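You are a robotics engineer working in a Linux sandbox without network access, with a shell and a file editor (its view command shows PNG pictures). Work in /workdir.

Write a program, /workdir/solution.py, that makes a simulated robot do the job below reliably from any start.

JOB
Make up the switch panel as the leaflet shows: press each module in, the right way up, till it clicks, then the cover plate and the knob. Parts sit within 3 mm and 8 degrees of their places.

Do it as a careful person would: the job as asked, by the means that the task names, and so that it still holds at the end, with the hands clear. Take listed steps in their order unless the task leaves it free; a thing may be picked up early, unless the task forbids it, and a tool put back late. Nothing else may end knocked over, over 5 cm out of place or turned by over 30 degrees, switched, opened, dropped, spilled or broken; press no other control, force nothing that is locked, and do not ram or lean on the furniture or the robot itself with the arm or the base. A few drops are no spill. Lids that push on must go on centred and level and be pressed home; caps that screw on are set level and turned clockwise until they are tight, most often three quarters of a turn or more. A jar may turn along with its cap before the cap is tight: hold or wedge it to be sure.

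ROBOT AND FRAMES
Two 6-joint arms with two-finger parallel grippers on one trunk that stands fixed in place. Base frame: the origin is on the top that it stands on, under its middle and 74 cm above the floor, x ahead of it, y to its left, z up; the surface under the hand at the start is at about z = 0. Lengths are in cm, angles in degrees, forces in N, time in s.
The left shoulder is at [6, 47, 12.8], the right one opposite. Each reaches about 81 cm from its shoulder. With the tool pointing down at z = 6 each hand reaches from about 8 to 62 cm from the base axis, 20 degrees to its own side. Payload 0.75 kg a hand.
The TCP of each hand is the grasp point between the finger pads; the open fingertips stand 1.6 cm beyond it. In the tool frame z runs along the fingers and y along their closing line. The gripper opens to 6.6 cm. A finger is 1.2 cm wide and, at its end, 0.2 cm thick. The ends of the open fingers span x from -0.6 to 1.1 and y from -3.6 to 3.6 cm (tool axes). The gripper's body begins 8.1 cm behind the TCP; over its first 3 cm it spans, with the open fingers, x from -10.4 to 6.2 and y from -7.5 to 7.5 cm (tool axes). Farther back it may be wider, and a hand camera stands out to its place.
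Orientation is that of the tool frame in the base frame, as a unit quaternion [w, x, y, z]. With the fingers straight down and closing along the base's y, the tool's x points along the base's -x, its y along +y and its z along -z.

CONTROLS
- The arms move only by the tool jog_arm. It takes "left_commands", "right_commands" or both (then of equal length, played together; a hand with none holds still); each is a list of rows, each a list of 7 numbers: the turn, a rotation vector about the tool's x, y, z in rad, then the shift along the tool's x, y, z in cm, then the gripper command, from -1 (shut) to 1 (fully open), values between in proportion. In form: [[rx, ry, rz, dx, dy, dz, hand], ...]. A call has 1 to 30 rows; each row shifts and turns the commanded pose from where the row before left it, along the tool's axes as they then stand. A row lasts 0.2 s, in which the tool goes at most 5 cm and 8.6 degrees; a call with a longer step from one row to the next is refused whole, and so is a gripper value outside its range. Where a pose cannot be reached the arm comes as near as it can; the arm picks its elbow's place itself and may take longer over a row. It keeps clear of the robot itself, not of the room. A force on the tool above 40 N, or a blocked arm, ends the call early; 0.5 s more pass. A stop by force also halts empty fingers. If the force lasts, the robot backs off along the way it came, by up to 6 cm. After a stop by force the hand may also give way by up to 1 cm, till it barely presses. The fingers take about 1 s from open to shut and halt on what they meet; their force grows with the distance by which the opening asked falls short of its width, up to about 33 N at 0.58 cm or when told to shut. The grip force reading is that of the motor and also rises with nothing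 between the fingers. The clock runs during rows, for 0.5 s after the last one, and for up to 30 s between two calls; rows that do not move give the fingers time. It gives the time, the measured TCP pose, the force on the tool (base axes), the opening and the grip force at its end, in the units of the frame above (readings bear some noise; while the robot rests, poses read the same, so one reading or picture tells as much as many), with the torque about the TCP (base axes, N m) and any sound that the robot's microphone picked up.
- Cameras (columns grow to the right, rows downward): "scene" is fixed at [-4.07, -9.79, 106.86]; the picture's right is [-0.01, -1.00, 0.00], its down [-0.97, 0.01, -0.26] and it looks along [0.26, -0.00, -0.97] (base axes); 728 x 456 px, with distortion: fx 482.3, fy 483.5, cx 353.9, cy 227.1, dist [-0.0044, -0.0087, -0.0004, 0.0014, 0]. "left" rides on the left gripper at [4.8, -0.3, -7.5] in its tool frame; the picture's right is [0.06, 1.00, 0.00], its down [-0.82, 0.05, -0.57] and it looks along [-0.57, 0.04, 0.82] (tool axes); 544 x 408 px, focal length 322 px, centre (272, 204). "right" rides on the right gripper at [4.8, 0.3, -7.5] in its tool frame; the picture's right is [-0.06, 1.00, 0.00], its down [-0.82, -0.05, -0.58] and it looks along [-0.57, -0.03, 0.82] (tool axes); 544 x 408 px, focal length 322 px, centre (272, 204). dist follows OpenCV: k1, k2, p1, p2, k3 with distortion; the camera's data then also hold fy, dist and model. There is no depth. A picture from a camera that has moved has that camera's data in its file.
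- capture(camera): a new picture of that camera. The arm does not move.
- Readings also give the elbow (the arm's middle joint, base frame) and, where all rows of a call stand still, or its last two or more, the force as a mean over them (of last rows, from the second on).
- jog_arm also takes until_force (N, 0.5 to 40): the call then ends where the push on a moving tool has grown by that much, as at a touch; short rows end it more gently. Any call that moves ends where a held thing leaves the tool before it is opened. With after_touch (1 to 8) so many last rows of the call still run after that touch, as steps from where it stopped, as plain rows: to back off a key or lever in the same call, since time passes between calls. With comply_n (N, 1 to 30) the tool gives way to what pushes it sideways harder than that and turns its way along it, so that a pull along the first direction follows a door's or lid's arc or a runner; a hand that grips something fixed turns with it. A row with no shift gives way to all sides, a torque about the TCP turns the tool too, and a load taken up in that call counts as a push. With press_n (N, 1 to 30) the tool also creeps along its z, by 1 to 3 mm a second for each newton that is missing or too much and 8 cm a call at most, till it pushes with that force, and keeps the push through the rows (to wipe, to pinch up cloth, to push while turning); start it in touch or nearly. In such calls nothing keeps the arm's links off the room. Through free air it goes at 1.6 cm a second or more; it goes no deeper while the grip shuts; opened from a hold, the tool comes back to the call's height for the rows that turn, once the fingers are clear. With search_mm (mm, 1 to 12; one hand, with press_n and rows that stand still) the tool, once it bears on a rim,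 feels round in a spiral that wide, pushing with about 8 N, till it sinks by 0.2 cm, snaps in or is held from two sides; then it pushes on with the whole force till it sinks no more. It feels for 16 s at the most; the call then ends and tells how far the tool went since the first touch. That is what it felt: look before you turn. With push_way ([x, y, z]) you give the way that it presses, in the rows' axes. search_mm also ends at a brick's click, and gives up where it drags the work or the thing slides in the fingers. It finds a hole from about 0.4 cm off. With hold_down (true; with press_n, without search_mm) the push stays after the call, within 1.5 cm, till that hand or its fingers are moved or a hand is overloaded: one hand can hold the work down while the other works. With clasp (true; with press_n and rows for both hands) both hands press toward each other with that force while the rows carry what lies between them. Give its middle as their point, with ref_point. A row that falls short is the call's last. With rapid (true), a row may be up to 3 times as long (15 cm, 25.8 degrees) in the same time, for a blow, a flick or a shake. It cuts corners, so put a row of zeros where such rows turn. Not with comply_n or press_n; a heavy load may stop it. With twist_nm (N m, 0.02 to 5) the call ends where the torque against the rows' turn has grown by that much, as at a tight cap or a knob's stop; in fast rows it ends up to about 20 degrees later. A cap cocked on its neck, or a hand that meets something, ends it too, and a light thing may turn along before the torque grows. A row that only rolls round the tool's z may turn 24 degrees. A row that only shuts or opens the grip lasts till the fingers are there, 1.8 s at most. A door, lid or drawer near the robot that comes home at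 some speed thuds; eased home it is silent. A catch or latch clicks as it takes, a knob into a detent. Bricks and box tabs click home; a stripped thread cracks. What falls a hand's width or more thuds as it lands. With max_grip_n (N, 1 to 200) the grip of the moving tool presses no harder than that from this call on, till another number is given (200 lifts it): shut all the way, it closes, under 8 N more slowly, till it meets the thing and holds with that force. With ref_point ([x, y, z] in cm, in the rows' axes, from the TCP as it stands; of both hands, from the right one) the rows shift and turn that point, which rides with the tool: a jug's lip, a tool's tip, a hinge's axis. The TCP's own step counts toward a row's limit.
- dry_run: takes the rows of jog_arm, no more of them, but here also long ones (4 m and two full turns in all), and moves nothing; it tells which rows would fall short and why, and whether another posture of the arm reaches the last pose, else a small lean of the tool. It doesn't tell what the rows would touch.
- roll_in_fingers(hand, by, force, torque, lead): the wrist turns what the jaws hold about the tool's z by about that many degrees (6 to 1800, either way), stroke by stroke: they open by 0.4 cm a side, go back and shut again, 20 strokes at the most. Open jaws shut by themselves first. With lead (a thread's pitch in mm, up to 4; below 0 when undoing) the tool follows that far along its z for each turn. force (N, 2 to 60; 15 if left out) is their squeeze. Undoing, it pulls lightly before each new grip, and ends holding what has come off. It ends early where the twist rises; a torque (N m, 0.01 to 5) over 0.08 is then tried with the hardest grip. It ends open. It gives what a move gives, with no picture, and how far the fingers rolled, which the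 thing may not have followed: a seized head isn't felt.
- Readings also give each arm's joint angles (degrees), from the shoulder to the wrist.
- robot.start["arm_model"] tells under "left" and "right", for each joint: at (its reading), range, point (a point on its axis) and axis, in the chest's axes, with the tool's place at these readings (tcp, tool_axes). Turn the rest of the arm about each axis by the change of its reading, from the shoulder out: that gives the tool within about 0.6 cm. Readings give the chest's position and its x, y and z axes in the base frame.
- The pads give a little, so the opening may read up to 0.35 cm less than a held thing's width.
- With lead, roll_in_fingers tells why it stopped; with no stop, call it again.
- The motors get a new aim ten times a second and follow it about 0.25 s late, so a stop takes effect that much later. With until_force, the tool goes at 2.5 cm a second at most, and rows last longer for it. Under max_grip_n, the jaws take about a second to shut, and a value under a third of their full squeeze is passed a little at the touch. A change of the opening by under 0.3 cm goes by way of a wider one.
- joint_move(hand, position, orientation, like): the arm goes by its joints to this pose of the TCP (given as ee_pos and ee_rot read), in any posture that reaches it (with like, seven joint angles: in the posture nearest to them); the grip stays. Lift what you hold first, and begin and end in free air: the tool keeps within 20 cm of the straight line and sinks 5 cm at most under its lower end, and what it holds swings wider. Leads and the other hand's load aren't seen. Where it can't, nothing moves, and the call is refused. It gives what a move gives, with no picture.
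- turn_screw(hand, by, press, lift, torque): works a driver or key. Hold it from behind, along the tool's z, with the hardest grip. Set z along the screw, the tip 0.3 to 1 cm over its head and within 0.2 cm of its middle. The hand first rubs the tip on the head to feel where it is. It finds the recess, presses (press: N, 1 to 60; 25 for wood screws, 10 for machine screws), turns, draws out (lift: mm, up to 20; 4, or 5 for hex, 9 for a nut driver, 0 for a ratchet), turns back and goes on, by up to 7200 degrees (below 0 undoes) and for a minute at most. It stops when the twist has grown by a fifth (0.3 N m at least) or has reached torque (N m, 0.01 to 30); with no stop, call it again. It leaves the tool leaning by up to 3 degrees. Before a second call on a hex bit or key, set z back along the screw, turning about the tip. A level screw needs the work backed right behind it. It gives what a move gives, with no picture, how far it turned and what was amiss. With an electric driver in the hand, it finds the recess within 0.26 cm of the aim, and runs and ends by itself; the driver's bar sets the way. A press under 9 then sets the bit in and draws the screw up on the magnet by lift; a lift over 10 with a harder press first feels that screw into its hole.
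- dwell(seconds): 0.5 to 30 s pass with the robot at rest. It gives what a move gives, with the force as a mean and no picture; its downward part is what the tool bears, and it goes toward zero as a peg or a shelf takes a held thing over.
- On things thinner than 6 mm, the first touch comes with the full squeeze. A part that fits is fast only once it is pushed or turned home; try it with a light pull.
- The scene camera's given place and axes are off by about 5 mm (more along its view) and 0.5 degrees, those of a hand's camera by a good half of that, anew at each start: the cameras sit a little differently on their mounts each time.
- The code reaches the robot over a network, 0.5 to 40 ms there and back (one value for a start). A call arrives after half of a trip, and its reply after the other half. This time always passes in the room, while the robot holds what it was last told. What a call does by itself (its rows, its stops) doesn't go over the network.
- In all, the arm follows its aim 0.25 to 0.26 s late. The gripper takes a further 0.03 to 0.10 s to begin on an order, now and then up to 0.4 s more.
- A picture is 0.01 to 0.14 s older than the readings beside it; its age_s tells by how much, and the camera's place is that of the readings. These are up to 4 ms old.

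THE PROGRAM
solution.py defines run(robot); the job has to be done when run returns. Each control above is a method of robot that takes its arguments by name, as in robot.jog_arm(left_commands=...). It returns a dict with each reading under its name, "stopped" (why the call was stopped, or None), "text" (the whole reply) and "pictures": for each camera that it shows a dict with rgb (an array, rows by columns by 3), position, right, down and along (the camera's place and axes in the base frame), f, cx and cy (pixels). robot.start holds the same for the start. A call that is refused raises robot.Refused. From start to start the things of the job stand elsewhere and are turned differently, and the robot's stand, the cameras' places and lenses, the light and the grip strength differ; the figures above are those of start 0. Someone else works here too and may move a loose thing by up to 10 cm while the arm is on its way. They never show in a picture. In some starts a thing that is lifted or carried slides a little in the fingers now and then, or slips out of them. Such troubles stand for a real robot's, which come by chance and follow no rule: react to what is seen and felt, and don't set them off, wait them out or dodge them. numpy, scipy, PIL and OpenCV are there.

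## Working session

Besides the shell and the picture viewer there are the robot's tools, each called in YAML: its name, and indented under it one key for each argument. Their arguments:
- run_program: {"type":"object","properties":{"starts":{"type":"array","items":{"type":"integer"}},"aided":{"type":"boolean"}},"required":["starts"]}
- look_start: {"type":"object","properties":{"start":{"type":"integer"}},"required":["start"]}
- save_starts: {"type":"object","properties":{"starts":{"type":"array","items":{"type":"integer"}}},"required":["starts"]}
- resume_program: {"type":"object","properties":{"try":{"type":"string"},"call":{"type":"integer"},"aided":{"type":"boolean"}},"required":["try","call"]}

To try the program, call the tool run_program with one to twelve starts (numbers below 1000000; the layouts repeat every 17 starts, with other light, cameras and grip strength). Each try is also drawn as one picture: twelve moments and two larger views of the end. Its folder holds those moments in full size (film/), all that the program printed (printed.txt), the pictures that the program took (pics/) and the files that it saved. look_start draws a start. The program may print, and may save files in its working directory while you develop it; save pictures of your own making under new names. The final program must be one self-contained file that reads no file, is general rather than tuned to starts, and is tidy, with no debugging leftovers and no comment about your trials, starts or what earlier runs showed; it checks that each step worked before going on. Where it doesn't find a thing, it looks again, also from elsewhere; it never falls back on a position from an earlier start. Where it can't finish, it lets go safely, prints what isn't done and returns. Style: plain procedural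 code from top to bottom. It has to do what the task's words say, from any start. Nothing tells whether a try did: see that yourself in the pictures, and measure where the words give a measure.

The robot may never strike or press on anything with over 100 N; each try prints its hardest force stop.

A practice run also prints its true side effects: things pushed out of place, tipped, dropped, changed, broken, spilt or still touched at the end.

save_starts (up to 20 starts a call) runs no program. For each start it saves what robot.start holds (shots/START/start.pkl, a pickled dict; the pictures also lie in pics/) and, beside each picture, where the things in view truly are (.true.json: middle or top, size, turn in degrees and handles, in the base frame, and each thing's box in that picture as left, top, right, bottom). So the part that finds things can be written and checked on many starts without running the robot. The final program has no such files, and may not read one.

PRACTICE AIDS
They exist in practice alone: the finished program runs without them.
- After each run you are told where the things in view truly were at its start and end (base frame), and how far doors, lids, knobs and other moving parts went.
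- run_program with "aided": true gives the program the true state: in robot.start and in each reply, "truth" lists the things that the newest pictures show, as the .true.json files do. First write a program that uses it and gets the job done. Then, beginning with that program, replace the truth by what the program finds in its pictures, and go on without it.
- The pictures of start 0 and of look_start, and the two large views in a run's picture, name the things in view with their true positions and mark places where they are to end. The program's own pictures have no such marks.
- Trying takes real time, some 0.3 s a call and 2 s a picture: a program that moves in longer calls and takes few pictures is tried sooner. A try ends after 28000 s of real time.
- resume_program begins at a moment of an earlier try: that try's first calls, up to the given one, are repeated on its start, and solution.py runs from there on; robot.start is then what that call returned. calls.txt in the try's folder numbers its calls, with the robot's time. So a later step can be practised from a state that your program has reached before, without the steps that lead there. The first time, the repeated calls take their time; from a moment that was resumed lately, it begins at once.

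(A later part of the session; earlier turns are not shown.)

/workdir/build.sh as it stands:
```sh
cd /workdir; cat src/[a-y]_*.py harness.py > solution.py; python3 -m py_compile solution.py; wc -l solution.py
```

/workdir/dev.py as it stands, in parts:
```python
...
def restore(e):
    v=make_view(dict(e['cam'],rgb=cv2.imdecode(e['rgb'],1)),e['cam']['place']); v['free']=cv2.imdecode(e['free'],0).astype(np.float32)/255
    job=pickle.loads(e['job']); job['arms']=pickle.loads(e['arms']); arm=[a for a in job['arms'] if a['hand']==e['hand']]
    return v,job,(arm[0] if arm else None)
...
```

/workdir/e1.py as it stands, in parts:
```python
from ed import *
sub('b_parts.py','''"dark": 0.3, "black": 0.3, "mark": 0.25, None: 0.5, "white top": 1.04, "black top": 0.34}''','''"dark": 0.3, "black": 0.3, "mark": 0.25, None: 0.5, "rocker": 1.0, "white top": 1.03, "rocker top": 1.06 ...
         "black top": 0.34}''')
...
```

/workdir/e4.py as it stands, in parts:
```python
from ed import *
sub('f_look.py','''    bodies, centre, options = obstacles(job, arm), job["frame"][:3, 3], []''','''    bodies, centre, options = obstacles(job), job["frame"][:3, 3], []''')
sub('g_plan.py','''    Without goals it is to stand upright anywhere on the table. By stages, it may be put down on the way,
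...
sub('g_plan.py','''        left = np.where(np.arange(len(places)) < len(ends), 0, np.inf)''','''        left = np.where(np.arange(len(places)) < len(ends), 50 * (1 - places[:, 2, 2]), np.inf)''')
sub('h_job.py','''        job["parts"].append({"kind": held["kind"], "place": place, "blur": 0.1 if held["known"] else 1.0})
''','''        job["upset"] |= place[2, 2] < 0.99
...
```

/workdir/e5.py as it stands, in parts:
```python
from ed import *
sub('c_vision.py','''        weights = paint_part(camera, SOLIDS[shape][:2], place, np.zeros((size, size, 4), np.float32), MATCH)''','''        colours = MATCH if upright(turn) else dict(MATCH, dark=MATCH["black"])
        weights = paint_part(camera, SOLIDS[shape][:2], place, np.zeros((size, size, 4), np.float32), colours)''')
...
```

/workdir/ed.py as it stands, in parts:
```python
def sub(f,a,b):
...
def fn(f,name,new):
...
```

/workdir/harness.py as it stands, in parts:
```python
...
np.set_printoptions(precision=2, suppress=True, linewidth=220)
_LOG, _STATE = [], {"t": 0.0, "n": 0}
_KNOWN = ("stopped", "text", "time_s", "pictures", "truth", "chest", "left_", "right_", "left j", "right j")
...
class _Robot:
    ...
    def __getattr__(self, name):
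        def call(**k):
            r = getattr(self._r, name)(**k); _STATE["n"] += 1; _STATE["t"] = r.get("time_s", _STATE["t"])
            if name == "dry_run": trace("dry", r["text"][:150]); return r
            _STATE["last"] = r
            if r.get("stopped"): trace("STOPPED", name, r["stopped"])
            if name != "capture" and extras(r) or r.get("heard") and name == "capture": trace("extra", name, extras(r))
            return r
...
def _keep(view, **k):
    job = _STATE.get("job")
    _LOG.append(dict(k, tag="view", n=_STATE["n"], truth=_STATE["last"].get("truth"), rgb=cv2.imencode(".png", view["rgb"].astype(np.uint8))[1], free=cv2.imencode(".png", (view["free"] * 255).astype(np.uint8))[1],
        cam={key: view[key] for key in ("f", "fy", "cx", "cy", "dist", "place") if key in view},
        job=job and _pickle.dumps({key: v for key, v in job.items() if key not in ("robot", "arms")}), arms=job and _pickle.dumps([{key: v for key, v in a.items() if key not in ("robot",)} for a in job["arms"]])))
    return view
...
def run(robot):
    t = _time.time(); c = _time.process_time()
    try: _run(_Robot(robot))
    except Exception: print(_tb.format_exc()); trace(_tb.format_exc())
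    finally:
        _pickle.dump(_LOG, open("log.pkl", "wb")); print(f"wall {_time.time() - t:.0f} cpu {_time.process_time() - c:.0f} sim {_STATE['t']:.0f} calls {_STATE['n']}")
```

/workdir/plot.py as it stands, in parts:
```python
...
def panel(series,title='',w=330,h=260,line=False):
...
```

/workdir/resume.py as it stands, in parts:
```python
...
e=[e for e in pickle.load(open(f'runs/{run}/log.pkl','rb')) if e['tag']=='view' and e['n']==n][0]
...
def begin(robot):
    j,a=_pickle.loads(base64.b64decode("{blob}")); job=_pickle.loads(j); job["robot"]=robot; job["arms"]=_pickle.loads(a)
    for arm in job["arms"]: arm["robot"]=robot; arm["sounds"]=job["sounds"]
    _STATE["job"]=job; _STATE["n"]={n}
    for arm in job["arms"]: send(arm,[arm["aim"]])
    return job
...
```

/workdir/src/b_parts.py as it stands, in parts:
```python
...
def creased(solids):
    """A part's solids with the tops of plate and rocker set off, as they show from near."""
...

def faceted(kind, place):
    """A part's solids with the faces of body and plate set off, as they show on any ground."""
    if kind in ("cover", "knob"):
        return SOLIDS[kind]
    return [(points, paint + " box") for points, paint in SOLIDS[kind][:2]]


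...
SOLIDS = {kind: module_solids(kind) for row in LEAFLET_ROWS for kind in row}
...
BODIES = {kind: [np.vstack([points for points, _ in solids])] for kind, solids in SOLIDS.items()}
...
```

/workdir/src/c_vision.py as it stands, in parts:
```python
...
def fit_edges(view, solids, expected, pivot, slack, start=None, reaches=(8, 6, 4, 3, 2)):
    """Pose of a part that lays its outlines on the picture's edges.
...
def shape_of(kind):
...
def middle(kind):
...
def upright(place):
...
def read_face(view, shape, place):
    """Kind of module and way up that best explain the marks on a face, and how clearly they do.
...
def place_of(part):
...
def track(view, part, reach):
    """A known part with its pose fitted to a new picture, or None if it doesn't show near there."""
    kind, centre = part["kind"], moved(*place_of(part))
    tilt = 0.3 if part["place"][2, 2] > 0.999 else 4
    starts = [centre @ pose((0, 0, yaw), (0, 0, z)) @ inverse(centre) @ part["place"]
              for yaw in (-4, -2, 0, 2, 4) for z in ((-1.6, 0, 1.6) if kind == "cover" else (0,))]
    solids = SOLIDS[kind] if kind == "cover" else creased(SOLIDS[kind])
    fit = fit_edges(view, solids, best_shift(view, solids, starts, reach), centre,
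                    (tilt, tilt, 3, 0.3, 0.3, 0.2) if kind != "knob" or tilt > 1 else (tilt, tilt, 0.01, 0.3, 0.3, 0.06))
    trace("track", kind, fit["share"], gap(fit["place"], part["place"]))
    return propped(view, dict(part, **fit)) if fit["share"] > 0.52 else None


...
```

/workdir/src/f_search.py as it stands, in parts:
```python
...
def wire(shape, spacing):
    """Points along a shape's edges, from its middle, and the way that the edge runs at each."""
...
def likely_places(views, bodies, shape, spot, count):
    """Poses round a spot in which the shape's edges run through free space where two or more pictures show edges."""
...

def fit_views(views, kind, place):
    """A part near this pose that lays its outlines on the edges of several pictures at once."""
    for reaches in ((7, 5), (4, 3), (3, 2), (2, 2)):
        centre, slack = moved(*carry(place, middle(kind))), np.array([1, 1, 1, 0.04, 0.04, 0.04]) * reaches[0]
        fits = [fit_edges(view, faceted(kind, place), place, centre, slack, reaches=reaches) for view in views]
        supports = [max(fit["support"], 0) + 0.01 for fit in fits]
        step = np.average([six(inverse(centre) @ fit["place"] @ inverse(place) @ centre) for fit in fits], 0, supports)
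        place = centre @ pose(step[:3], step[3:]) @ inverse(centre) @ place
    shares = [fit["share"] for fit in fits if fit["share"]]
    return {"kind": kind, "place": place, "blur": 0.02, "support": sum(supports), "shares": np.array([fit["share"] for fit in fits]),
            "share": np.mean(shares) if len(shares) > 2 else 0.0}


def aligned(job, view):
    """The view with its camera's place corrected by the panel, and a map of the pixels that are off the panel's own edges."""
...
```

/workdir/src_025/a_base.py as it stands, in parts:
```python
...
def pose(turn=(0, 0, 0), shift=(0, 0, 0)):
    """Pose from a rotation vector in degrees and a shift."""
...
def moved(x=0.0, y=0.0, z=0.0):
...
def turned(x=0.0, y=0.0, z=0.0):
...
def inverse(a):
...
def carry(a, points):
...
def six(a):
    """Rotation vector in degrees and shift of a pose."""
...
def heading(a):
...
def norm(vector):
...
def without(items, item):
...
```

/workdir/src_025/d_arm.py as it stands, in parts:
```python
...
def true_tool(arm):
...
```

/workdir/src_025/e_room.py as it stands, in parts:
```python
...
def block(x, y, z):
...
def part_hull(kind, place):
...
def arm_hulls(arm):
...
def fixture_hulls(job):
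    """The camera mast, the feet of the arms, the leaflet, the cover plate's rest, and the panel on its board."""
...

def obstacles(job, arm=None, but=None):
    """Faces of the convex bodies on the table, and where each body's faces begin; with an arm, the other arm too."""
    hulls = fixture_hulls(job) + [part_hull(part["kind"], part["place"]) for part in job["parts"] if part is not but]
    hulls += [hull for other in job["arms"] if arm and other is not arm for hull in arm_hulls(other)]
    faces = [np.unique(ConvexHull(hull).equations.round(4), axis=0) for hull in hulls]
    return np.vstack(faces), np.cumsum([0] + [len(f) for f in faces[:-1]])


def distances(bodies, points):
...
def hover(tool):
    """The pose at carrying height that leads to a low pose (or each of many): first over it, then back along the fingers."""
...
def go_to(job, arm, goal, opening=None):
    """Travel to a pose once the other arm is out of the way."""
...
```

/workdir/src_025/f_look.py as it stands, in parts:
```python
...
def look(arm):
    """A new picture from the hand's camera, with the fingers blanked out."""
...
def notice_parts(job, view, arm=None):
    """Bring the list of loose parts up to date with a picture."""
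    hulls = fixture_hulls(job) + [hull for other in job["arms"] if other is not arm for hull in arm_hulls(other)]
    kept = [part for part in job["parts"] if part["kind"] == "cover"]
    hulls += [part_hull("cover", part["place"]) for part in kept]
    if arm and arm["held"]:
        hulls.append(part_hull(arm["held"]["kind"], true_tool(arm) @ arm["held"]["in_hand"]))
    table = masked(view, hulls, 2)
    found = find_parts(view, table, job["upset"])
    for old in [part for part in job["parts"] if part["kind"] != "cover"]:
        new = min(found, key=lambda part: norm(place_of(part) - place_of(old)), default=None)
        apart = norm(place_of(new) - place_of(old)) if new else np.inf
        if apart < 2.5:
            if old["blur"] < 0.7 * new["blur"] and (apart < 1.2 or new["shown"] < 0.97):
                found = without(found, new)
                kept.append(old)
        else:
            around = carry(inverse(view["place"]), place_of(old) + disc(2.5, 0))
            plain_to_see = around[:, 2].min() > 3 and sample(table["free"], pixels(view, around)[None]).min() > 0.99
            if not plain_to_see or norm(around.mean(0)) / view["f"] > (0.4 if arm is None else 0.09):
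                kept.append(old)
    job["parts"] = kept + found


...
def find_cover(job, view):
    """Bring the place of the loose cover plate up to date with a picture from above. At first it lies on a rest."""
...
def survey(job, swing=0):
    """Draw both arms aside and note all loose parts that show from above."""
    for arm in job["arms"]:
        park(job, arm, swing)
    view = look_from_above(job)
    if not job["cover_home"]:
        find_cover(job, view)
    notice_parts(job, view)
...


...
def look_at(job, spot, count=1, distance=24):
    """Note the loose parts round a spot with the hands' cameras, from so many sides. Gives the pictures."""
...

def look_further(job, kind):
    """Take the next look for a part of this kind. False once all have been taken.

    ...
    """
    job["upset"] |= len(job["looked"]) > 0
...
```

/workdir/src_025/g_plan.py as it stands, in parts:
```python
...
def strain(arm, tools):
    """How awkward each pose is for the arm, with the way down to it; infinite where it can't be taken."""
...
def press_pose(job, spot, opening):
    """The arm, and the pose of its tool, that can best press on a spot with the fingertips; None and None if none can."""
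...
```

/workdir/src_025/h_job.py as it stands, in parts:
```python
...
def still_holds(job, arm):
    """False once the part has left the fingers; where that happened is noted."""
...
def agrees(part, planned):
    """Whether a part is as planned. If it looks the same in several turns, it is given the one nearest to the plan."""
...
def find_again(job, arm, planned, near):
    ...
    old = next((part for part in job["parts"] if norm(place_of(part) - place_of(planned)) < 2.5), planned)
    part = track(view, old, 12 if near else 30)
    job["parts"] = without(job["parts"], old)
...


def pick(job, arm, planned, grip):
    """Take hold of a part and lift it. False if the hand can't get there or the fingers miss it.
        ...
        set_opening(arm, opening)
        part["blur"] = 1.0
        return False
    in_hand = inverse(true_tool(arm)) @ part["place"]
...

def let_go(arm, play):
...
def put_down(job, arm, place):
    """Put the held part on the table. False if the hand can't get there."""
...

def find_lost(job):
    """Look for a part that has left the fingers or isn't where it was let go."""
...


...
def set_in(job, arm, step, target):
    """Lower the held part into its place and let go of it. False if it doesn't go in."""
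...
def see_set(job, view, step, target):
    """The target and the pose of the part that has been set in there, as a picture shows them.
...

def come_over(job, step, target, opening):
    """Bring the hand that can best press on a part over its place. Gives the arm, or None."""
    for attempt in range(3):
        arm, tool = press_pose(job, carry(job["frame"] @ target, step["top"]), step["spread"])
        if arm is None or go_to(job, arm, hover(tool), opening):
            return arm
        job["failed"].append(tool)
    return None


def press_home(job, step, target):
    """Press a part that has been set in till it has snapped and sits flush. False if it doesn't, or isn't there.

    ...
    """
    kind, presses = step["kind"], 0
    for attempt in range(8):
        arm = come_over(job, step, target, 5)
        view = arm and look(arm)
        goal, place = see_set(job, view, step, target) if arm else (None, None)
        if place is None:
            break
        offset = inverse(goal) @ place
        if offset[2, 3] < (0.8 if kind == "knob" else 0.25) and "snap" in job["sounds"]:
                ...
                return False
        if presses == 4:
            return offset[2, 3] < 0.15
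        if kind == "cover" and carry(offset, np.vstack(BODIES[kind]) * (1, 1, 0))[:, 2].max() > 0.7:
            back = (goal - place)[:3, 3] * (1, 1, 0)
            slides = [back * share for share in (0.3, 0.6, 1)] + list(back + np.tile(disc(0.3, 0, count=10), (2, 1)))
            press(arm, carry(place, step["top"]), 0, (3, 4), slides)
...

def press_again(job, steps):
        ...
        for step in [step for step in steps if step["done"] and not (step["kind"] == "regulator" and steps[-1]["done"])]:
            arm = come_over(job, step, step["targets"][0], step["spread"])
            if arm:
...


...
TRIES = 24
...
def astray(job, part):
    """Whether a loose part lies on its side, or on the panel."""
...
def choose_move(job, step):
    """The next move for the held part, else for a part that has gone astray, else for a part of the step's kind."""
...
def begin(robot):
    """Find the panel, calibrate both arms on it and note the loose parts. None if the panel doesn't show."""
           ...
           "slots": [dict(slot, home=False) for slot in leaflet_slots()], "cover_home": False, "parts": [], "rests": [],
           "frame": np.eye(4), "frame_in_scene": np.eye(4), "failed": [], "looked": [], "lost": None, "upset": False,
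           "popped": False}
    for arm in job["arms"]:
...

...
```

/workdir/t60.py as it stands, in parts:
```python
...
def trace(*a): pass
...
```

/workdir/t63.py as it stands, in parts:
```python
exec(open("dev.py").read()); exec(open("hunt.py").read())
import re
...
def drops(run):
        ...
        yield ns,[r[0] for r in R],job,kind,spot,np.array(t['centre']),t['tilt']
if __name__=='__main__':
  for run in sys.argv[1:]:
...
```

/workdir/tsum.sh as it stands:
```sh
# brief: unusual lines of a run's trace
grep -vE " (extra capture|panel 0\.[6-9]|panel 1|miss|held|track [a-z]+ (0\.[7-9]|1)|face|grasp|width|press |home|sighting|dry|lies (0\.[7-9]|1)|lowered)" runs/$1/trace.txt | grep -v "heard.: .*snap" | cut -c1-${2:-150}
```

```bash
cd /workdir && cat > p1.py <<'EOF'
from ed import *
sub('f_search.py','''def fit_views(views, kind, place):''','''def fit_views(views, kind, place):''')
fn('f_search.py','fit_views','''def fit_views(views, kind, place):
    """A part near this pose that lays its outlines on the edges of several pictures at once."""
    for reaches in ((7, 5), (4, 3), (3, 2), (2, 2)):
        centre, slack = moved(*carry(place, middle(kind))), np.array([1, 1, 1, 0.04, 0.04, 0.04]) * reaches[0]
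        fits = [fit_edges(view, faceted(kind), place, centre, slack, reaches=reaches) for view in views]
        supports = [max(fit["support"], 0) + 0.01 for fit in fits]
        step = np.average([six(inverse(centre) @ fit["place"] @ inverse(place) @ centre) for fit in fits], 0, supports)
        place = centre @ pose(step[:3], step[3:]) @ inverse(centre) @ place
    shares = [fit["share"] for fit in fits if fit["share"]]
    return {"kind": kind, "place": place, "support": sum(supports), "share": np.mean(shares) if len(shares) > 2 else 0.0}
''')
sub('b_parts.py','def faceted(kind, place):','def faceted(kind):')
open('/workdir/src/f_search.py','a').write('''

def touch(one, other):
    """Whether the middle of either part lies in or at the other."""
    return any(distances(faces_of([part_hull(a["kind"], a["place"])]), place_of(b)[None])[0] < 1
               for a, b in ((one, other), (other, one)))


def sift(job, views, shape, spot):
    """The parts that several pictures show near a spot: any of this shape, and those that are noted there but in doubt."""
    sure = [part for part in job["parts"] if part["kind"] == "cover" != shape or upright(part["place"]) and part["blur"] < 0.12]
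    bodies, centre = obstacles(dict(job, parts=sure)), moved(*middle(shape))
    fits = [fit_views(views, shape, place) for place in likely_places(views, bodies, shape, spot, 200)]
    fits += [fit_views(views, shape, fit["place"] @ centre @ pose(turn) @ inverse(centre))
             for fit in sorted(fits, key=lambda fit: -fit["support"])[:5]
             for turn in Rotation.create_group("O").as_rotvec(degrees=True)]
    fits += [fit_views(views, part["kind"], part["place"]) for part in job["parts"] if norm(place_of(part) - spot) < 15]
    found = []
    for fit in sorted(fits, key=lambda fit: -fit["support"]):
        points = carry(fit["place"], wire(fit["kind"], 0.9)[0] + middle(fit["kind"]))
        borne = -1.6 < min(distances(bodies, points).min(), points[:, 2].min()) < 0.9
        if fit["share"] > (0.8 if fit["kind"] == "cover" else 0.7) and borne and not any(touch(fit, other) for other in found):
            found.append(fit)
    return [fit for fit in found if not any(touch(fit, part) for part in sure if shape != "cover")]


def search(job, spot, kind):
    """Look from four sides for a part of this kind near a spot, and note what is found."""
    views = [aligned(job, view) for view in look_at(job, spot, 4, 30 if kind == "cover" else 24)]
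    for part in sift(job, views, shape_of(kind), spot) if len(views) > 2 else []:
        if part["kind"] not in ("cover", "knob") and upright(part["place"]):
            part["kind"], part["place"], _ = max((read_face(view, shape_of(part["kind"]), part["place"]) for view in views),
                                                 key=lambda reading: reading[2])
        trace("FOUND", part["kind"], part["support"], part["share"], place_of(part), six(part["place"])[:3])
        job["parts"] = [other for other in job["parts"] if not touch(part, other) and not part["kind"] == other["kind"] == "cover"]
        job["parts"].append(dict(part, blur=0.05, searched=True))


def panel_spots(job):
    return list(carry(job["frame"], block((-5, 5), (-4, 4), (0,))))


def look_further(job, kind):
    """Take the next look for a part of this kind. False once all have been taken.

    The first is from above; then come near looks at the parts that may have been mistaken, looks from above
    with the arms elsewhere, near looks all over the table, and searches on the panel and all over the table.
    """
    job["upset"] |= len(job["looked"]) > 0
    alike = [part for part in job["parts"] if shape_of(part["kind"]) == shape_of(kind) and part["blur"] > 0.04]
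    doubtful = sorted(alike, key=lambda part: -part["blur"]) + [part for part in job["parts"] if part["blur"] > 0.1]
    origin = job["frame"][:3, 3] if job["fell"] is None else job["fell"]
    grid = sorted(block(range(-6, 51, 14), range(-56, 57, 14), (1.5,)), key=lambda spot: norm(spot - origin))
    looks = [("above", 0)] + [("near", place_of(part)) for part in doubtful if "cover" not in (kind, part["kind"])]
    looks += [("above", 45), ("above", -45)] + [("near", spot) for spot in grid if job["fell"] is None and kind != "cover"]
    for how, where in looks + [("search", spot) for spot in panel_spots(job) + grid]:
        if not any(how == earlier and norm(where - there) < 3 for earlier, there in job["looked"]):
            trace("LOOK FURTHER", kind, how, where)
            job["looked"].append((how, where))
            if how == "above":
                survey(job, where)
            elif how == "near":
                look_at(job, where)
            else:
                search(job, where, kind)
            return True
    return False


def find_lost(job):
    """Look for a part that has left the fingers or isn't where it was let go, and make sure that it isn't on the panel."""
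    kind, spot = job["lost"]["kind"], place_of(job["lost"]) * (1, 1, 0) + (0, 0, 3.5)
    job.update(lost=None, upset=True, fell=spot, looked=[])
    survey(job)
    search(job, spot, kind)
    for spot in panel_spots(job):
        if len(job["parts"]) < sum(not slot["home"] for slot in job["slots"]) + 2 - job["cover_home"]:
            search(job, spot, kind)
''')
fn('f_look.py','look_further','')
fn('h_job.py','find_lost','')
fn('e_room.py','obstacles','''def faces_of(hulls):
    """Faces of the convex bodies round these sets of points, and where each body's faces begin."""
    faces = [np.unique(ConvexHull(hull).equations.round(4), axis=0) for hull in hulls]
    return np.vstack(faces), np.cumsum([0] + [len(f) for f in faces[:-1]])


def obstacles(job, arm=None, but=None):
    """The bodies on the table; with an arm, the other arm too."""
    hulls = fixture_hulls(job) + [part_hull(part["kind"], part["place"]) for part in job["parts"] if part is not but]
    return faces_of(hulls + [hull for other in job["arms"] if arm and other is not arm for hull in arm_hulls(other)])
''')
sub('f_look.py','''    kept = [part for part in job["parts"] if part["kind"] == "cover"]
    hulls += [part_hull("cover", part["place"]) for part in kept]
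''','''    kept = [part for part in job["parts"] if part["kind"] == "cover" or "searched" in part]
    hulls += [part_hull(part["kind"], part["place"]) for part in kept]
''')
sub('f_look.py','''    for old in [part for part in job["parts"] if part["kind"] != "cover"]:''','''    for old in [part for part in job["parts"] if part["kind"] != "cover" and "searched" not in part]:''')
sub('f_look.py','''    if not job["cover_home"]:
        find_cover(job, view)''','''    if not job["cover_home"] and not any(part["kind"] == "cover" and "searched" in part for part in job["parts"]):
        find_cover(job, view)''')
sub('c_vision.py','''    solids = SOLIDS[kind] if kind == "cover" else creased(SOLIDS[kind])
''','''    solids = faceted(kind) if kind == "cover" or "searched" in part and not upright(part["place"]) else creased(SOLIDS[kind])
''')
sub('h_job.py','''track(view, old, 12 if near else 30)''','''track(view, old, 12 if near or "searched" in old else 30)''')
sub('h_job.py','''        part["blur"] = 1.0
        return False''','''        job["parts"], job["lost"] = without(job["parts"], part), part
        return False''')
sub('h_job.py','''"lost": None, "upset": False,
           "popped": False}''','''"lost": None, "fell": None,
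           "upset": False, "popped": False}''')
fn('h_job.py','come_over','''def come_over(job, step, target, opening):
    """Bring the hand that can best press on a part over its place. Gives the arm and its pose at the part, or None twice."""
    for attempt in range(3):
        arm, tool = press_pose(job, carry(job["frame"] @ target, step["top"]), step["spread"])
        if arm is None or go_to(job, arm, hover(tool), opening):
            return arm, tool
        job["failed"].append(tool)
    return None, None
''')
sub('h_job.py','''    kind, presses = step["kind"], 0
    for attempt in range(8):
        arm = come_over(job, step, target, 5)
        view = arm and look(arm)
        goal, place = see_set(job, view, step, target) if arm else (None, None)
        if place is None:
            break
''','''    kind, presses, misses = step["kind"], 0, 0
    for attempt in range(10):
        arm, tool = come_over(job, step, target, 5)
        if arm is None or misses == 3:
            break
        view = look(arm)
        goal, place = see_set(job, view, step, target)
        if place is None:
            misses += 1
            job["failed"] += [tool, tool]
            continue
''')
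sub('h_job.py','''            arm = come_over(job, step, step["targets"][0], step["spread"])''','''            arm, _ = come_over(job, step, step["targets"][0], step["spread"])''')
fn('h_job.py','do_step','''def fallen_in(job, step):
    """The target in which a part of the step's kind has landed by itself, or None."""
    for part, target in itertools.product(job["parts"], step["targets"]):
        goal = job["frame"] @ target
        if norm((part["place"] - goal)[:2, 3]) < 0.6 and agrees(part, {"kind": step["kind"], "place": goal}):
            job["parts"] = without(job["parts"], part)
            return target
    return None


def make_move(job, step, move):
    """Pick a part up, put it down or set it in. Gives its target once it has been set in, else None."""
    arm, grip, part = move["arm"], move["grip"], move["part"]
    trace("plan", part["kind"], move["cost"], arm["hand"], "held" if arm["held"] else part["place"][:2, 3], grip["width"],
          six(grip["tool"] @ turned(y=180)), move["end"][:3, 3], move["goal"])
    if not arm["held"]:
        if not pick(job, arm, part, grip):
            job["failed"].append(part["place"] @ grip["tool"])
    elif move["goal"] is None:
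        if not put_down(job, arm, move["end"]):
            job["failed"].append(move["end"] @ grip["tool"])
    elif set_in(job, arm, step, step["targets"][move["goal"]]):
        return step["targets"][move["goal"]]
    else:
        job["failed"].append(move["end"] @ grip["tool"])
    return None


def do_step(job, step):
    """Fetch a part of the step's kind, set it in and press it home. False if that doesn't come off."""
    job["looked"], step["tries"] = [], 0
    while step["tries"] < TRIES:
        holding = any([still_holds(job, arm) for arm in job["arms"]])
        job["popped"] |= "pop" in job["sounds"]
        job["sounds"].clear()
        if job["lost"]:
            find_lost(job)
        target = None if holding else fallen_in(job, step)
        move = choose_move(job, step) if target is None else None
        if move:
            target = make_move(job, step, move)
        elif target is None:
            if holding or not look_further(job, step["kind"]):
                return False
            continue
        step["tries"] += 1
        if target is not None and press_home(job, step, target):
            job["upset"] = any(astray(job, part) for part in job["parts"])
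            return True
    return False
''')
EOF
python3 p1.py; grep -n "^def \|^# ---" src/f_search.py src/f_look.py | tail -32; tail -c 300 src/f_look.py | cat -A | tail -4
cat > t64.py <<'EOF'
exec(open("t63.py").read().split("if __name__")[0].replace('exec(open("hunt.py").read())',''))
for run in sys.argv[1:]:
   for ns,vs,job,kind,spot,c,tilt in drops(run):
    vs=[aligned(job,v) for v in vs]; spot=(spot+c)/2*(1,1,0)+(0,0,4) if norm((spot-c)[:2])<14 else spot
    print(run,ns,kind,spot,c,tilt,[(p['kind'],place_of(p).round(1).tolist()) for p in job['parts'] if norm(place_of(p)-spot)<15])
    for shape in {shape_of(kind),'knob','cover','blank'}:
        t=time.time(); G=sift(job,vs,shape,spot)
        print('  ',shape,'%.0fs'%(time.time()-t),['%s%s %.0f %.2f %s %.0f'%('*' if norm(place_of(g)-c)<0.8 else '',g['kind'],g['support'],g['share'],place_of(g).round(1),np.degrees(np.arccos(g['place'][2,2]))) for g in G],flush=True)
EOF
(python3 t64.py 023_start14 > o1.txt 2>&1 &  timeout 560 python3 t64.py 025_start14 > o2.txt 2>&1; wait); cat o1.txt o2.txt
```

```text
src/f_search.py:2:# ---------------------------------------------------------------- searching for a part that has fallen and may lie anyhow
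src/f_search.py:7:def upward_ways(count):
src/f_search.py:13:def wire(shape, spacing):
src/f_search.py:31:def edge_planes(view, points, blur):
src/f_search.py:45:def likely_places(views, bodies, shape, spot, count):
src/f_search.py:84:def fit_views(views, kind, place):
src/f_search.py:96:def aligned(job, view):
src/f_search.py:107:def touch(one, other):
src/f_search.py:113:def sift(job, views, shape, spot):
src/f_search.py:131:def search(job, spot, kind):
src/f_search.py:143:def panel_spots(job):
src/f_search.py:147:def look_further(job, kind):
src/f_search.py:174:def find_lost(job):
src/f_look.py:2:# ---------------------------------------------------------------- looking
src/f_look.py:5:def look(arm):
src/f_look.py:13:def panel_solids(job):
src/f_look.py:23:def viewpoints(job, arm, count):
src/f_look.py:50:def solve_errors(job):
src/f_look.py:67:def sight_frame(job, arm, view, q):
src/f_look.py:85:def calibrate(job, arm):
src/f_look.py:98:def notice_parts(job, view, arm=None):
src/f_look.py:122:def look_from_above(job):
src/f_look.py:129:def find_cover(job, view):
src/f_look.py:145:def survey(job, swing=0):
src/f_look.py:156:def see_panel(job, view, target, kind, places):
src/f_look.py:166:def see_held(arm, view, sunk=False):
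src/f_look.py:195:def look_at(job, spot, count=1, distance=24):
                notice_parts(job, views[-1], arm)$
    return views$
$
$
023_start14 [188, 190, 193, 195] red [31.66  4.15  4.  ] [12.1 -2.9  1.8] 0 []
   blank 24s []
   knob 15s []
   cover 25s []
023_start14 [207, 210, 213, 216] socket [23.83  5.54  4.  ] [23.6  7.8  7.4] 87 [('red', [12.5, -2.9, 1.7])]
   blank 23s []
   socket 27s ['*socket 73 0.82 [23.6  7.9  7.3] 88']
   knob 13s []
   cover 24s []
023_start14 [229, 232, 235, 238] regulator [19.07  3.79  4.  ] [13.6  5.8  1.9] 151 [('red', [12.3, -3.0, 1.6]), ('socket', [13.5, 5.9, 1.9])]
   blank 24s ['*socket 45 0.74 [13.5  5.8  2. ] 152']
   socket 27s ['socket 64 0.78 [23.6  7.9  7.3] 88', '*socket 45 0.74 [13.5  5.8  2. ] 152']
   knob 13s ['*socket 45 0.74 [13.5  5.8  2. ] 152']
   cover 24s ['*socket 45 0.74 [13.5  5.8  2. ] 152']
023_start14 [253, 255, 258, 261] blank [24.53  3.94  4.  ] [25.   0.4  6.7] 180 [('red', [12.5, -2.9, 1.6]), ('socket', [13.4, 5.8, 2.0])]
   blank 24s ['socket 74 0.82 [13.5  5.7  2. ] 151', '*blank 64 0.84 [25.2  0.5  6.6] 179']
   knob 14s ['socket 74 0.82 [13.5  5.7  2. ] 151']
   cover 23s ['socket 74 0.82 [13.5  5.7  2. ] 151']
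025_start14 [205, 207, 210, 213] socket [28.64 12.51  4.  ] [24.7 12.7  6.7] 180 []
   knob 15s []
   blank 25s []
   cover 24s []
   socket 28s ['*socket 72 0.77 [24.7 12.8  6.5] 179']
025_start14 [231, 233, 236, 238] knob [24.11 12.69  4.  ] [24.1 12.7  9.1] 0 []
   knob 15s []
   blank 24s []
   cover 24s []
025_start14 [309, 311, 314, 316] socket [20.54 12.34  4.  ] [20.5 10.6  7.4] 87 []
   knob 16s []
   blank 25s []
   cover 24s []
   socket 27s ['*socket 78 0.81 [20.6 10.3  7.3] 88']
025_start14 [334, 337, 340, 343] charger [43.21  1.6   4.  ] [39.6  0.9  1.5] 0 [('charger', [39.8, 1.2, 1.5]), ('blank', [46.9, -1.9, 1.0]), ('blank', [49.2, 4.3, 1.0])]
   knob 14s ['blank 61 0.77 [46.9 -1.9  1. ] 87', 'blank 54 0.72 [49.2  4.4  1.1] 85']
   blank 25s ['blank 62 0.78 [46.9 -1.9  1.1] 84', 'blank 54 0.72 [49.2  4.4  1.1] 85', 'blank 45 0.76 [50.9  7.4  2.2] 77']
   cover 22s ['blank 61 0.77 [46.9 -1.9  1. ] 87', 'blank 54 0.72 [49.2  4.4  1.1] 85', '*charger 43 0.91 [39.8  1.2  1.6] 1']
   charger 22s ['blank 61 0.77 [46.9 -1.9  1. ] 87', 'blank 54 0.72 [49.2  4.4  1.1] 85']
025_start14 [360, 363, 367, 370] cover [29.25 -2.22  4.  ] [29.4 -2.1  5.9] 6 [('blank', [27.4, -13.6, 1.2]), ('charger', [39.7, 1.1, 1.8]), ('blank', [38.1, 6.4, 1.7]), ('blank', [38.7, 3.6, 1.6])]
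   knob 11s []
   blank 21s []
   cover 23s ['*cover 364 0.97 [29.6 -2.   5.8] 6']
```

```bash
cd /workdir && cat > p1.py <<'EOF'
from ed import *
fn('h_job.py','fallen_in','''def fallen_in(job, step):
    """The target over which a loose part of the step's kind lies, ready to be pressed; None if there is none."""
    corners = np.vstack(BODIES[step["kind"]])
    for part, target in itertools.product(job["parts"], step["targets"]):
        goal = {"kind": step["kind"], "place": job["frame"] @ target}
        if touch(part, goal) and agrees(part, goal) and abs(carry(part["place"] - goal["place"], corners)[:, :2]).max() < 0.8:
            job["parts"] = without(job["parts"], part)
            return target
    return None
''')
sub('h_job.py','''        target = None if holding else fallen_in(job, step)
        move = choose_move(job, step) if target is None else None
        if move:
            target = make_move(job, step, move)
        elif target is None:
            if holding or not look_further(job, step["kind"]):
                return False
            continue
''','''        move = choose_move(job, step)
        target = make_move(job, step, move) if move else fallen_in(job, step)
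        if not move and target is None:
            if holding or not look_further(job, step["kind"]):
                return False
            continue
''')
sub('h_job.py','''        if presses == 4:
            return offset[2, 3] < 0.15
''','''        if presses == 4:
            if offset[2, 3] < 0.15:
                return True
            break
''')
s=open('src/f_look.py').read().rstrip('\n')+'\n'; open('src/f_look.py','w').write(s)
EOF
python3 p1.py; cat > x5.py <<'EOF'
import os
_rng=np.random.default_rng(int.from_bytes(os.urandom(4),'little')); _set_in=set_in; _b=begin
def begin(robot):
    job=_b(robot); job.setdefault("fell",None); job["looked"]=[]; return job
def set_in(job,arm,step,target):
    if "dropped" not in step and (_rng.random()<PROB or "slot" not in step):
        step["dropped"]=True; kind=step["kind"]
        for _ in range(30):
            xy=_rng.uniform(-1,1,2)*((13,9) if kind=="cover" else (11,8))
            tool=moved(*xy[::-1])@job["frame"]@moved(z=3)@turned(z=_rng.normal()*15+heading(target))@inverse(arm["held"]["in_hand"])
            if strain(arm,tool)<np.inf and go_to(job,arm,hover(tool)): break
        if not still_holds(job,arm): return False
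        place=true_tool(arm)@arm["held"]["in_hand"]; let_go(arm,2.5); job["lost"]={"kind":kind,"place":place}; trace("DROPPED",kind,place[:3,3])
        return False
    return _set_in(job,arm,step,target)
PROB=0.6
EOF
python3 resume.py 021_start14 182 x5.py
```

```text
2079 solution.py
```

resume_program:
  try: "021_start14"
  call: 182
  aided: true

```text
start 14: the program ran to its end; ended at 7780 s after 1804 calls; force stops 0; side effects: none; picture: runs/026_start14/film.png
truly, at the start (base frame, cm): plain rocker module middle [0.8, 14.1, 1.7], turned 57.0 degrees; plain rocker module middle [26.0, -12.0, 1.7], turned -11.0 degrees; plain rocker module middle [31.7, 40.6, 1.7], turned 96.0 degrees; plain rocker module middle [50.8, 25.5, 1.7], turned -83.0 degrees; red-lit rocker module middle [12.1, -3.0, 1.8], turned -83.0 degrees; blank module middle [7.4, 21.7, 1.5], turned 110.0 degrees; fan regulator module middle [46.8, 16.6, 2.1], turned -93.0 degrees; black charger module middle [29.4, 32.2, 1.5], turned -66.0 degrees; amber lamp module middle [12.6, -14.6, 1.7], turned 118.0 degrees; red-lit rocker module middle [20.4, 26.1, 1.8], turned -177.0 degrees; socket module middle [30.7, 22.8, 1.5], turned -105.0 degrees; red-lit rocker module middle [22.2, -30.3, 1.8], turned -123.0 degrees; socket module middle [46.8, 37.4, 1.5], turned 51.0 degrees; grey regulator knob middle [19.7, 34.7, 0.8], turned 167.0 degrees; white cover plate middle [38.3, -20.2, 2.0], turned -95.0 degrees; beech plate rest middle [38.3, -20.2, 0.8], turned -95.0 degrees
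truly, at the end (base frame, cm): plain rocker module middle [31.2, 10.6, 4.7], turned -90.0 degrees; plain rocker module middle [31.2, 8.4, 4.8], turned -90.0 degrees; plain rocker module middle [31.2, 12.9, 4.7], turned -90.0 degrees; plain rocker module middle [31.2, 6.1, 4.7], turned -90.0 degrees; red-lit rocker module middle [23.9, 8.3, 4.8], turned -90.0 degrees; blank module middle [31.2, 1.6, 4.5], turned 90.0 degrees; fan regulator module middle [31.1, -1.7, 5.1], turned -90.0 degrees; black charger module middle [23.9, 12.9, 4.5], turned -90.0 degrees; amber lamp module middle [23.9, 10.6, 4.7], turned 90.0 degrees; red-lit rocker module middle [31.2, 3.9, 4.8], turned -90.0 degrees; socket module middle [23.9, 5.0, 4.5], turned -90.0 degrees; red-lit rocker module middle [35.5, -21.0, 1.8], turned -178.0 degrees; socket module middle [23.8, -1.8, 4.5], turned -90.0 degrees; grey regulator knob middle [19.7, 34.7, 0.8], turned 167.0 degrees; white cover plate middle [38.2, -20.2, 2.0], turned -94.0 degrees; beech plate rest middle [38.3, -20.2, 0.8], turned -95.0 degrees
Not done: red, cover, knob
wall 7480 cpu 2983 sim 7780 calls 1986
```

```bash
cd /workdir; bash tsum.sh 026_start14 130 | grep -v "LOOK FURTHER" | grep -v " parts " | cut -c1-140 | head -120; grep -c "LOOK FURTHER" runs/026_start14/trace.txt
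```

```text
 184  343.8 STEP red
 221  404.1 STEP blank
 221  404.1 plan blank 5.03 left [ 7.35 21.6 ] 4.50 [  0.    -0.   180.    -0.28   0.     2.82] [31.36  1.8   4.38] 1
 232  421.5 DROPPED blank [20.1  15.32 11.6 ]
 234  425.2 cover 0.59 1.00 [  0.01  -0.   -94.35  38.43 -19.95   1.6 ]
 243  454.8 plan socket 20.29 left [1.88 6.62] 4.50 [-84.5    0.   158.93  -0.32   0.     2.5 ] [ 7.42 12.33  0.75] None
 245  487.6 track socket 0.25 [-5.55 -2.01 -3.93 -0.99 -0.88  1.18]
 247  493.5 cover 0.59 1.00 [  0.01  -0.   -94.34  38.43 -19.95   1.6 ]
 247  493.5 plan socket 17.06 left [1.83 6.63] 4.50 [  0.   -56.     0.    -0.01   0.     2.96] [ 8.58 12.33  0.75] None
 249  504.7 plan blank 32.62 left [1.95 6.5 ] 4.50 [-95.39   0.   152.65  -1.02   0.     2.81] [ 9.47 11.15  0.99] None
 267  541.6 plan blank 19.74 left [ 9.44 11.26] 4.50 [  0.   -48.     0.    -0.41   0.     3.36] [ 8. 12.  0.] None
 285  582.2 plan blank 5.79 left [ 7.98 12.13] 4.50 [  0.    -0.   180.    -0.28   0.     2.82] [31.36  1.8   4.38] 0
 319  638.6 STEP regulator
 319  638.6 plan regulator 6.71 left [46.92 16.84] 4.50 [ 0.   -8.    0.    0.25  0.    2.86] [31.41 -1.58  4.38] 0
 348  682.8 STEP charger
 348  682.8 plan charger 5.01 left [29.26 32.51] 4.50 [ 0.   -0.    0.    0.28  0.    2.82] [23.89 12.94  4.38] 0
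 359  701.0 DROPPED charger [35.21 15.5  11.72]
 361  704.8 cover 0.59 1.00 [  0.01  -0.   -94.34  38.43 -19.95   1.6 ]
 371  737.8 FOUND charger 32.18 0.76 [35.78 28.25  2.01] [  40.26  -84.35 -105.75]
 371  737.8 plan charger 18.93 left [37.07 27.2 ] 2.20 [-49.78  49.78  79.66   0.     1.02   2.81] [ 7.42 12.33  0.63] None
 388  799.1 plan charger 7.31 left [ 7.46 12.59] 4.50 [ 12.56  -0.   179.56  -0.25   0.     2.86] [23.89 12.94  4.38] 0
 421  857.4 STEP amber
 421  857.4 plan amber 8.66 right [ 12.83 -14.52] 4.50 [  0.   -16.     0.     0.21   0.     2.89] [23.93 10.69  4.38] 1
 432  881.7 DROPPED amber [30.88  7.11 11.81]
 434  887.5 cover 0.59 1.00 [  0.01  -0.   -94.34  38.43 -19.95   1.6 ]
 472 1075.1 FOUND blank 56.61 0.74 [26.34 -2.65  6.3 ] [-3.16 86.94  3.09]
 472 1075.1 plan blank 23.93 right [24.65 -2.77] 4.50 [  0.   -56.     0.    -0.51   0.     3.3 ] [ 6. 18.  0.] None
 475 1108.3 plan blank 25.30 right [24.62 -2.77] 4.50 [  0.   -88.     0.    -0.99   0.     2.93] [  6.53 -13.15   0.99] None
 477 1111.4 track blank 0.55 [ 0.61 -2.12 -0.08  0.06 -0.07 -0.1 ]
 479 1112.8 track blank 0.57 [-0.11 -0.09  0.05  0.01  0.01 -0.01]
 491 1132.4 plan blank 18.03 right [  6.74 -13.4 ] 4.50 [  0.   -48.     0.    -0.41   0.     3.36] [ 6. 18.  0.] None
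 508 1166.7 plan amber 6.80 left [ 6.09 17.92] 4.50 [-12.56   0.   179.56  -0.31   0.     2.78] [23.93 10.69  4.38] 0
 546 1237.8 STEP red
 546 1237.8 plan red 7.16 left [12.46 -2.89] 4.50 [ 0.   -0.    0.    0.28  0.    2.82] [23.96  8.44  4.38] 0
 548 1243.9 plan red 10.50 right [ 22.77 -30.03] 4.50 [ 0.   16.    0.    0.32  0.    2.74] [23.96  8.44  4.38] 0
 554 1261.0 track red 0.68 [ 0.03 -0.   -0.51 -0.    0.02 -0.03]
 560 1273.3 DROPPED red [20.85 10.09 12.  ]
 562 1279.5 cover 0.59 1.00 [  0.01  -0.   -94.33  38.43 -19.96   1.6 ]
 571 1305.8 plan socket 23.16 left [-10.17  12.96] 4.50 [ 0.   88.    0.    1.01  0.    2.38] [ 9.47 11.15  2.11] None
 574 1338.2 track socket 0.16 [ 3.9  -0.92 -5.05  1.23 -0.36 -0.16]
 574 1338.2 plan red 7.84 left [12.48 -2.97] 4.50 [ 0.   -8.    0.    0.25  0.    2.86] [23.96  8.44  4.38] 0
 614 1405.1 STEP socket
 614 1405.1 plan socket 5.01 left [30.72 22.88] 4.50 [ 0.   -0.    0.    0.28  0.    2.82] [24.01  5.06  4.38] 0
 641 1441.1 STEP red
 643 1446.0 cover 0.59 1.00 [  0.01  -0.   -94.34  38.43 -19.95   1.6 ]
 646 1452.5 cover 0.44 1.00 [  0.01  -0.   -94.3   38.42 -19.98   1.6 ]
 649 1465.7 cover 0.59 1.00 [  0.01  -0.   -94.33  38.43 -19.95   1.6 ]
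 649 1465.7 plan socket 23.20 left [-10.15  12.97] 4.50 [ 0.   88.    0.    1.01  0.    2.38] [ 7.47 13.15  2.11] None
 654 1487.7 track socket 0.14 [ 3.02 -1.84 -3.7   0.71 -0.6  -0.31]
 820 2305.0 FOUND blank 70.45 0.83 [-8.74 11.57  1.11] [-31.96  82.58  32.79]
 820 2305.0 plan blank 20.49 left [-10.01  10.44] 4.50 [  0.   -48.     0.    -0.41   0.     3.36] [  4. -20.   0.] None
 834 2365.9 SLID 0.47 0.66 [-0.09 12.39 -0.15  0.19  0.02  0.29]
 837 2374.2 SLID 0.47 0.72 [  0.52 -20.63   0.12  -0.1   -0.02  -0.38]
 840 2381.3 SLID 0.52 0.80 [-0.33  5.65 -0.05  0.02 -0.    0.14]
 846 2392.0 plan red 5.00 right [  5.99 -13.84] 4.50 [  0.    -0.   180.    -0.28   0.     2.82] [24.06  1.69  4.38] 0
 857 2421.7 DROPPED red [31.57  2.   11.99]
 859 2427.0 cover 0.54 0.99 [  0.01  -0.   -93.98  38.36 -20.01   1.6 ]
 909 2714.8 cover 0.54 0.99 [  0.01  -0.   -93.98  38.36 -20.01   1.6 ]
 914 2725.3 cover 0.41 1.00 [  0.01  -0.   -93.94  38.36 -20.03   1.6 ]
 917 2738.2 cover 0.55 0.99 [  0.01  -0.   -93.98  38.36 -20.01   1.6 ]
1153 3975.9 FOUND knob 15.26 0.84 [19.51 34.67  0.71] [ 0.94  1.68 -1.7 ]
1376 5118.3 STEP socket
1376 5118.3 plan socket 5.01 left [46.72 37.7 ] 4.50 [ 0.   -0.    0.    0.28  0.    2.82] [24.11 -1.69  4.38] 0
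1392 5155.9 DROPPED socket [25.56 13.98 11.84]
1394 5159.7 cover 0.54 0.99 [  0.01  -0.   -93.98  38.37 -20.01   1.6 ]
1403 5185.1 FOUND socket 72.68 0.80 [22.75 22.05  1.29] [-179.5    10.28    0.32]
1403 5185.1 plan knob 18.45 left [-11.26  12.26] 2.36 [  0.   -60.     0.    -0.81   0.     1.59] [ 11.84 -17.73   0.46] None
1406 5220.2 track knob 0.31 [-1.82  6.37 -0.19  0.24 -0.72  0.  ]
1406 5220.2 plan socket 36.48 left [22.75 22.04] 3.60 [-164.44    0.     73.21   -0.41    0.      0.16] [ 2.53 19.15  2.11] None
1410 5229.1 track socket 0.58 [-1.16  1.73 -3.08 -0.08  0.02 -0.03]
1416 5239.9 SLID 0.19 0.74 [-1.26  4.27  0.69 -0.3  -0.08  0.46]
1424 5257.2 plan blank 17.90 left [ 3.77 21.07] 4.50 [  0.   -40.     0.    -0.3    0.     3.41] [ 12. -18.   0.] None
1428 5269.6 plan socket 16.25 left [ 5.02 21.47] 4.50 [  0.   -56.     0.    -0.01   0.     2.96] [ 6.58 14.33  0.75] None
1430 5272.6 track socket 0.60 [ 0.21 -0.11  0.22 -0.04  0.02  0.14]
1442 5296.7 DID NOT FOLLOW False [-0.54  0.22 -0.33 -0.37  0.7   0.46]
1442 5296.7 LOST socket 0.00 [ 5.24 13.47  5.37]
1446 5304.9 cover 0.54 1.00 [  0.01  -0.   -93.98  38.36 -20.01   1.6 ]
1455 5333.0 FOUND socket 67.14 0.78 [11.53 16.97  2.14] [-108.31  -28.23 -113.38]
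1455 5333.0 plan socket 17.80 left [10.05 16.14] 4.50 [ 95.39  -0.   152.65   0.78  -0.     3.31] [ 12.33 -17.42   0.75] None
1473 5396.3 plan socket 6.96 right [ 12. -18.] 4.50 [-12.56   0.   179.56  -0.31   0.     2.78] [24.11 -1.69  4.38] 0
1477 5415.2 plan socket 5.00 right [ 12.11 -17.67] 4.50 [  0.    -0.   180.    -0.28   0.     2.82] [24.11 -1.69  4.38] 0
1510 5467.5 STEP red
1512 5472.8 cover 0.54 0.99 [  0.01  -0.   -93.98  38.36 -20.01   1.6 ]
1517 5484.1 cover 0.40 1.00 [  0.01  -0.   -93.95  38.36 -20.03   1.6 ]
1520 5496.0 cover 0.54 0.99 [  0.01  -0.   -93.97  38.36 -20.01   1.6 ]
1520 5496.0 plan knob 17.69 left [-11.24  12.08] 2.36 [  0.   -60.     0.    -0.81   0.     1.59] [ 11.84 -17.73   0.46] None
1524 5512.7 track knob 0.28 [-1.37  6.45 -1.8   0.19 -0.52  0.05]
130
```

```bash
cd /workdir && cat > p1.py <<'EOF'
from ed import *
sub('e_room.py','''    hulls = fixture_hulls(job) + [part_hull(part["kind"], part["place"]) for part in job["parts"] if part is not but]
''','''    hulls = fixture_hulls(job)
    hulls += [carry(part["place"], body) for part in without(job["parts"], but) for body in BODIES[part["kind"]]]
''')
fn('f_search.py','touch','''def covers(one, other):
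    """Whether the other part's middle lies in or at the one; a cover plate stands for itself only."""
    if other["kind"] == "cover":
        return one["kind"] == "cover"
    return distances(faces_of([part_hull(one["kind"], one["place"])]), place_of(other)[None])[0] < 1
''')
sub('f_search.py','''and not any(touch(fit, other) for other in found):''','''and not any(covers(other, fit) for other in found):''')
sub('f_search.py','''    return [fit for fit in found if not any(touch(fit, part) for part in sure if shape != "cover")]''',
'''    return [fit for fit in found if fit["kind"] == "cover" or not any(covers(fit, part) for part in sure)]''')
sub('f_search.py','''    fits += [fit_views(views, part["kind"], part["place"]) for part in job["parts"] if norm(place_of(part) - spot) < 15]''',
'''    fits += [fit_views(views, part["kind"], part["place"]) for part in job["parts"]
             if part["kind"] != "cover" and norm(place_of(part) - spot) < 15]''')
sub('f_search.py','''        job["parts"] = [other for other in job["parts"] if not touch(part, other) and not part["kind"] == other["kind"] == "cover"]
        job["parts"].append(dict(part, blur=0.05, searched=True))''','''        job["parts"] = [other for other in job["parts"] if not covers(part, other)] + [dict(part, blur=0.05, searched=True)]''')
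sub('h_job.py','''if touch(part, goal) and agrees''','''if covers(goal, part) and agrees''')
fn('f_search.py','look_further','''def is_new(looks, how, where):
    """Whether a look isn't on a list of those taken; it is then put on it."""
    new = not any(how == earlier and norm(where - there) < 3 for earlier, there in looks)
    looks += new * [(how, where)]
    return new


def look_further(job, kind):
    """Take the next look for a part of this kind. False once all have been taken.

    The first is from above; then come near looks at the parts that may have been mistaken, looks from above
    with the arms elsewhere, near looks all over the table, and searches on the panel and on the table.
    """
    job["upset"] |= len(job["looked"]) > 0
    alike = [part for part in job["parts"] if shape_of(part["kind"]) == shape_of(kind) and part["blur"] > 0.04]
    doubtful = sorted(alike, key=lambda part: -part["blur"]) + [part for part in job["parts"] if part["blur"] > 0.1]
    origin = job["frame"][:3, 3] if job["fell"] is None else job["fell"]
    grid = sorted(block(range(-6, 51, 14), range(-56, 57, 14), (1.5,)), key=lambda spot: norm(spot - origin))
    looks = [(survey, 0)] + [(look_at, place_of(part)) for part in doubtful if "cover" not in (kind, part["kind"])]
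    for how, where in looks + [(survey, 45), (survey, -45)] + [(look_at, spot) for spot in grid if kind != "cover"]:
        if is_new(job["looked"], how, where):
            trace("LOOK FURTHER", kind, how.__name__, where)
            how(job, where)
            return True
    for spot in panel_spots(job) + [spot for spot in grid if norm(spot - origin) < 42]:
        if is_new(job["searched"], shape_of(kind), spot):
            trace("LOOK FURTHER", kind, "search", spot)
            search(job, spot, kind)
            return True
    return False
''')
sub('f_search.py','''fell=spot, looked=[])''','''fell=spot, looked=[], searched=[])''')
sub('f_search.py','''        if len(job["parts"]) < sum(not slot["home"] for slot in job["slots"]) + 2 - job["cover_home"]:
            search(job, spot, kind)''','''        due = sum(not slot["home"] for slot in job["slots"]) + 2 - job["cover_home"]
        if len(job["parts"]) < due and is_new(job["searched"], shape_of(kind), spot):
            search(job, spot, kind)''')
sub('h_job.py','''"looked": [], "lost": None, "fell": None,
           "upset"''','''"looked": [], "searched": [], "lost": None,
           "fell": None, "upset"''')
s=open('harness.py').read()
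s=s.replace('''            r = getattr(self._r, name)(**k);''','''            if _time.time() - _STATE["t0"] > _STATE["limit"]: raise RuntimeError("wall limit")
            r = getattr(self._r, name)(**k);''').replace('''_LOG, _STATE = [], {"t": 0.0, "n": 0}''','''_LOG, _STATE = [], {"t": 0.0, "n": 0, "limit": 1000}''').replace('''    t = _time.time(); c =''','''    t = _STATE["t0"] = _time.time(); c =''').replace('''except Exception: print(_tb.format_exc());''','''except Exception: print(_tb.format_exc()[-400:]);''')
s=s.replace('''if key not in ("robot", "arms")}''','''if key not in ("robot", "arms", "looked")}''')
open('harness.py','w').write(s)
s=open('resume.py').read().replace('''job["robot"]=robot;''','''job["robot"]=robot; job.setdefault("fell",None); job.setdefault("searched",[]); job["looked"]=[];'''); open('resume.py','w').write(s)
s=open('dev.py').read().replace('''job=pickle.loads(e['job']);''','''job=pickle.loads(e['job']); job.setdefault('looked',[]);'''); open('dev.py','w').write(s)
EOF
python3 p1.py; grep -n "touch(" src/*.py; sed -i 's/if "dropped" not in step and (_rng.random()<PROB or "slot" not in step):/if step.get("dropped",0)<2 and (_rng.random()<PROB or "slot" not in step):/; s/step\["dropped"\]=True/step["dropped"]=step.get("dropped",0)+1/' x5.py; python3 resume.py 021_start14 487 x5.py
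```

```text
2088 solution.py
```

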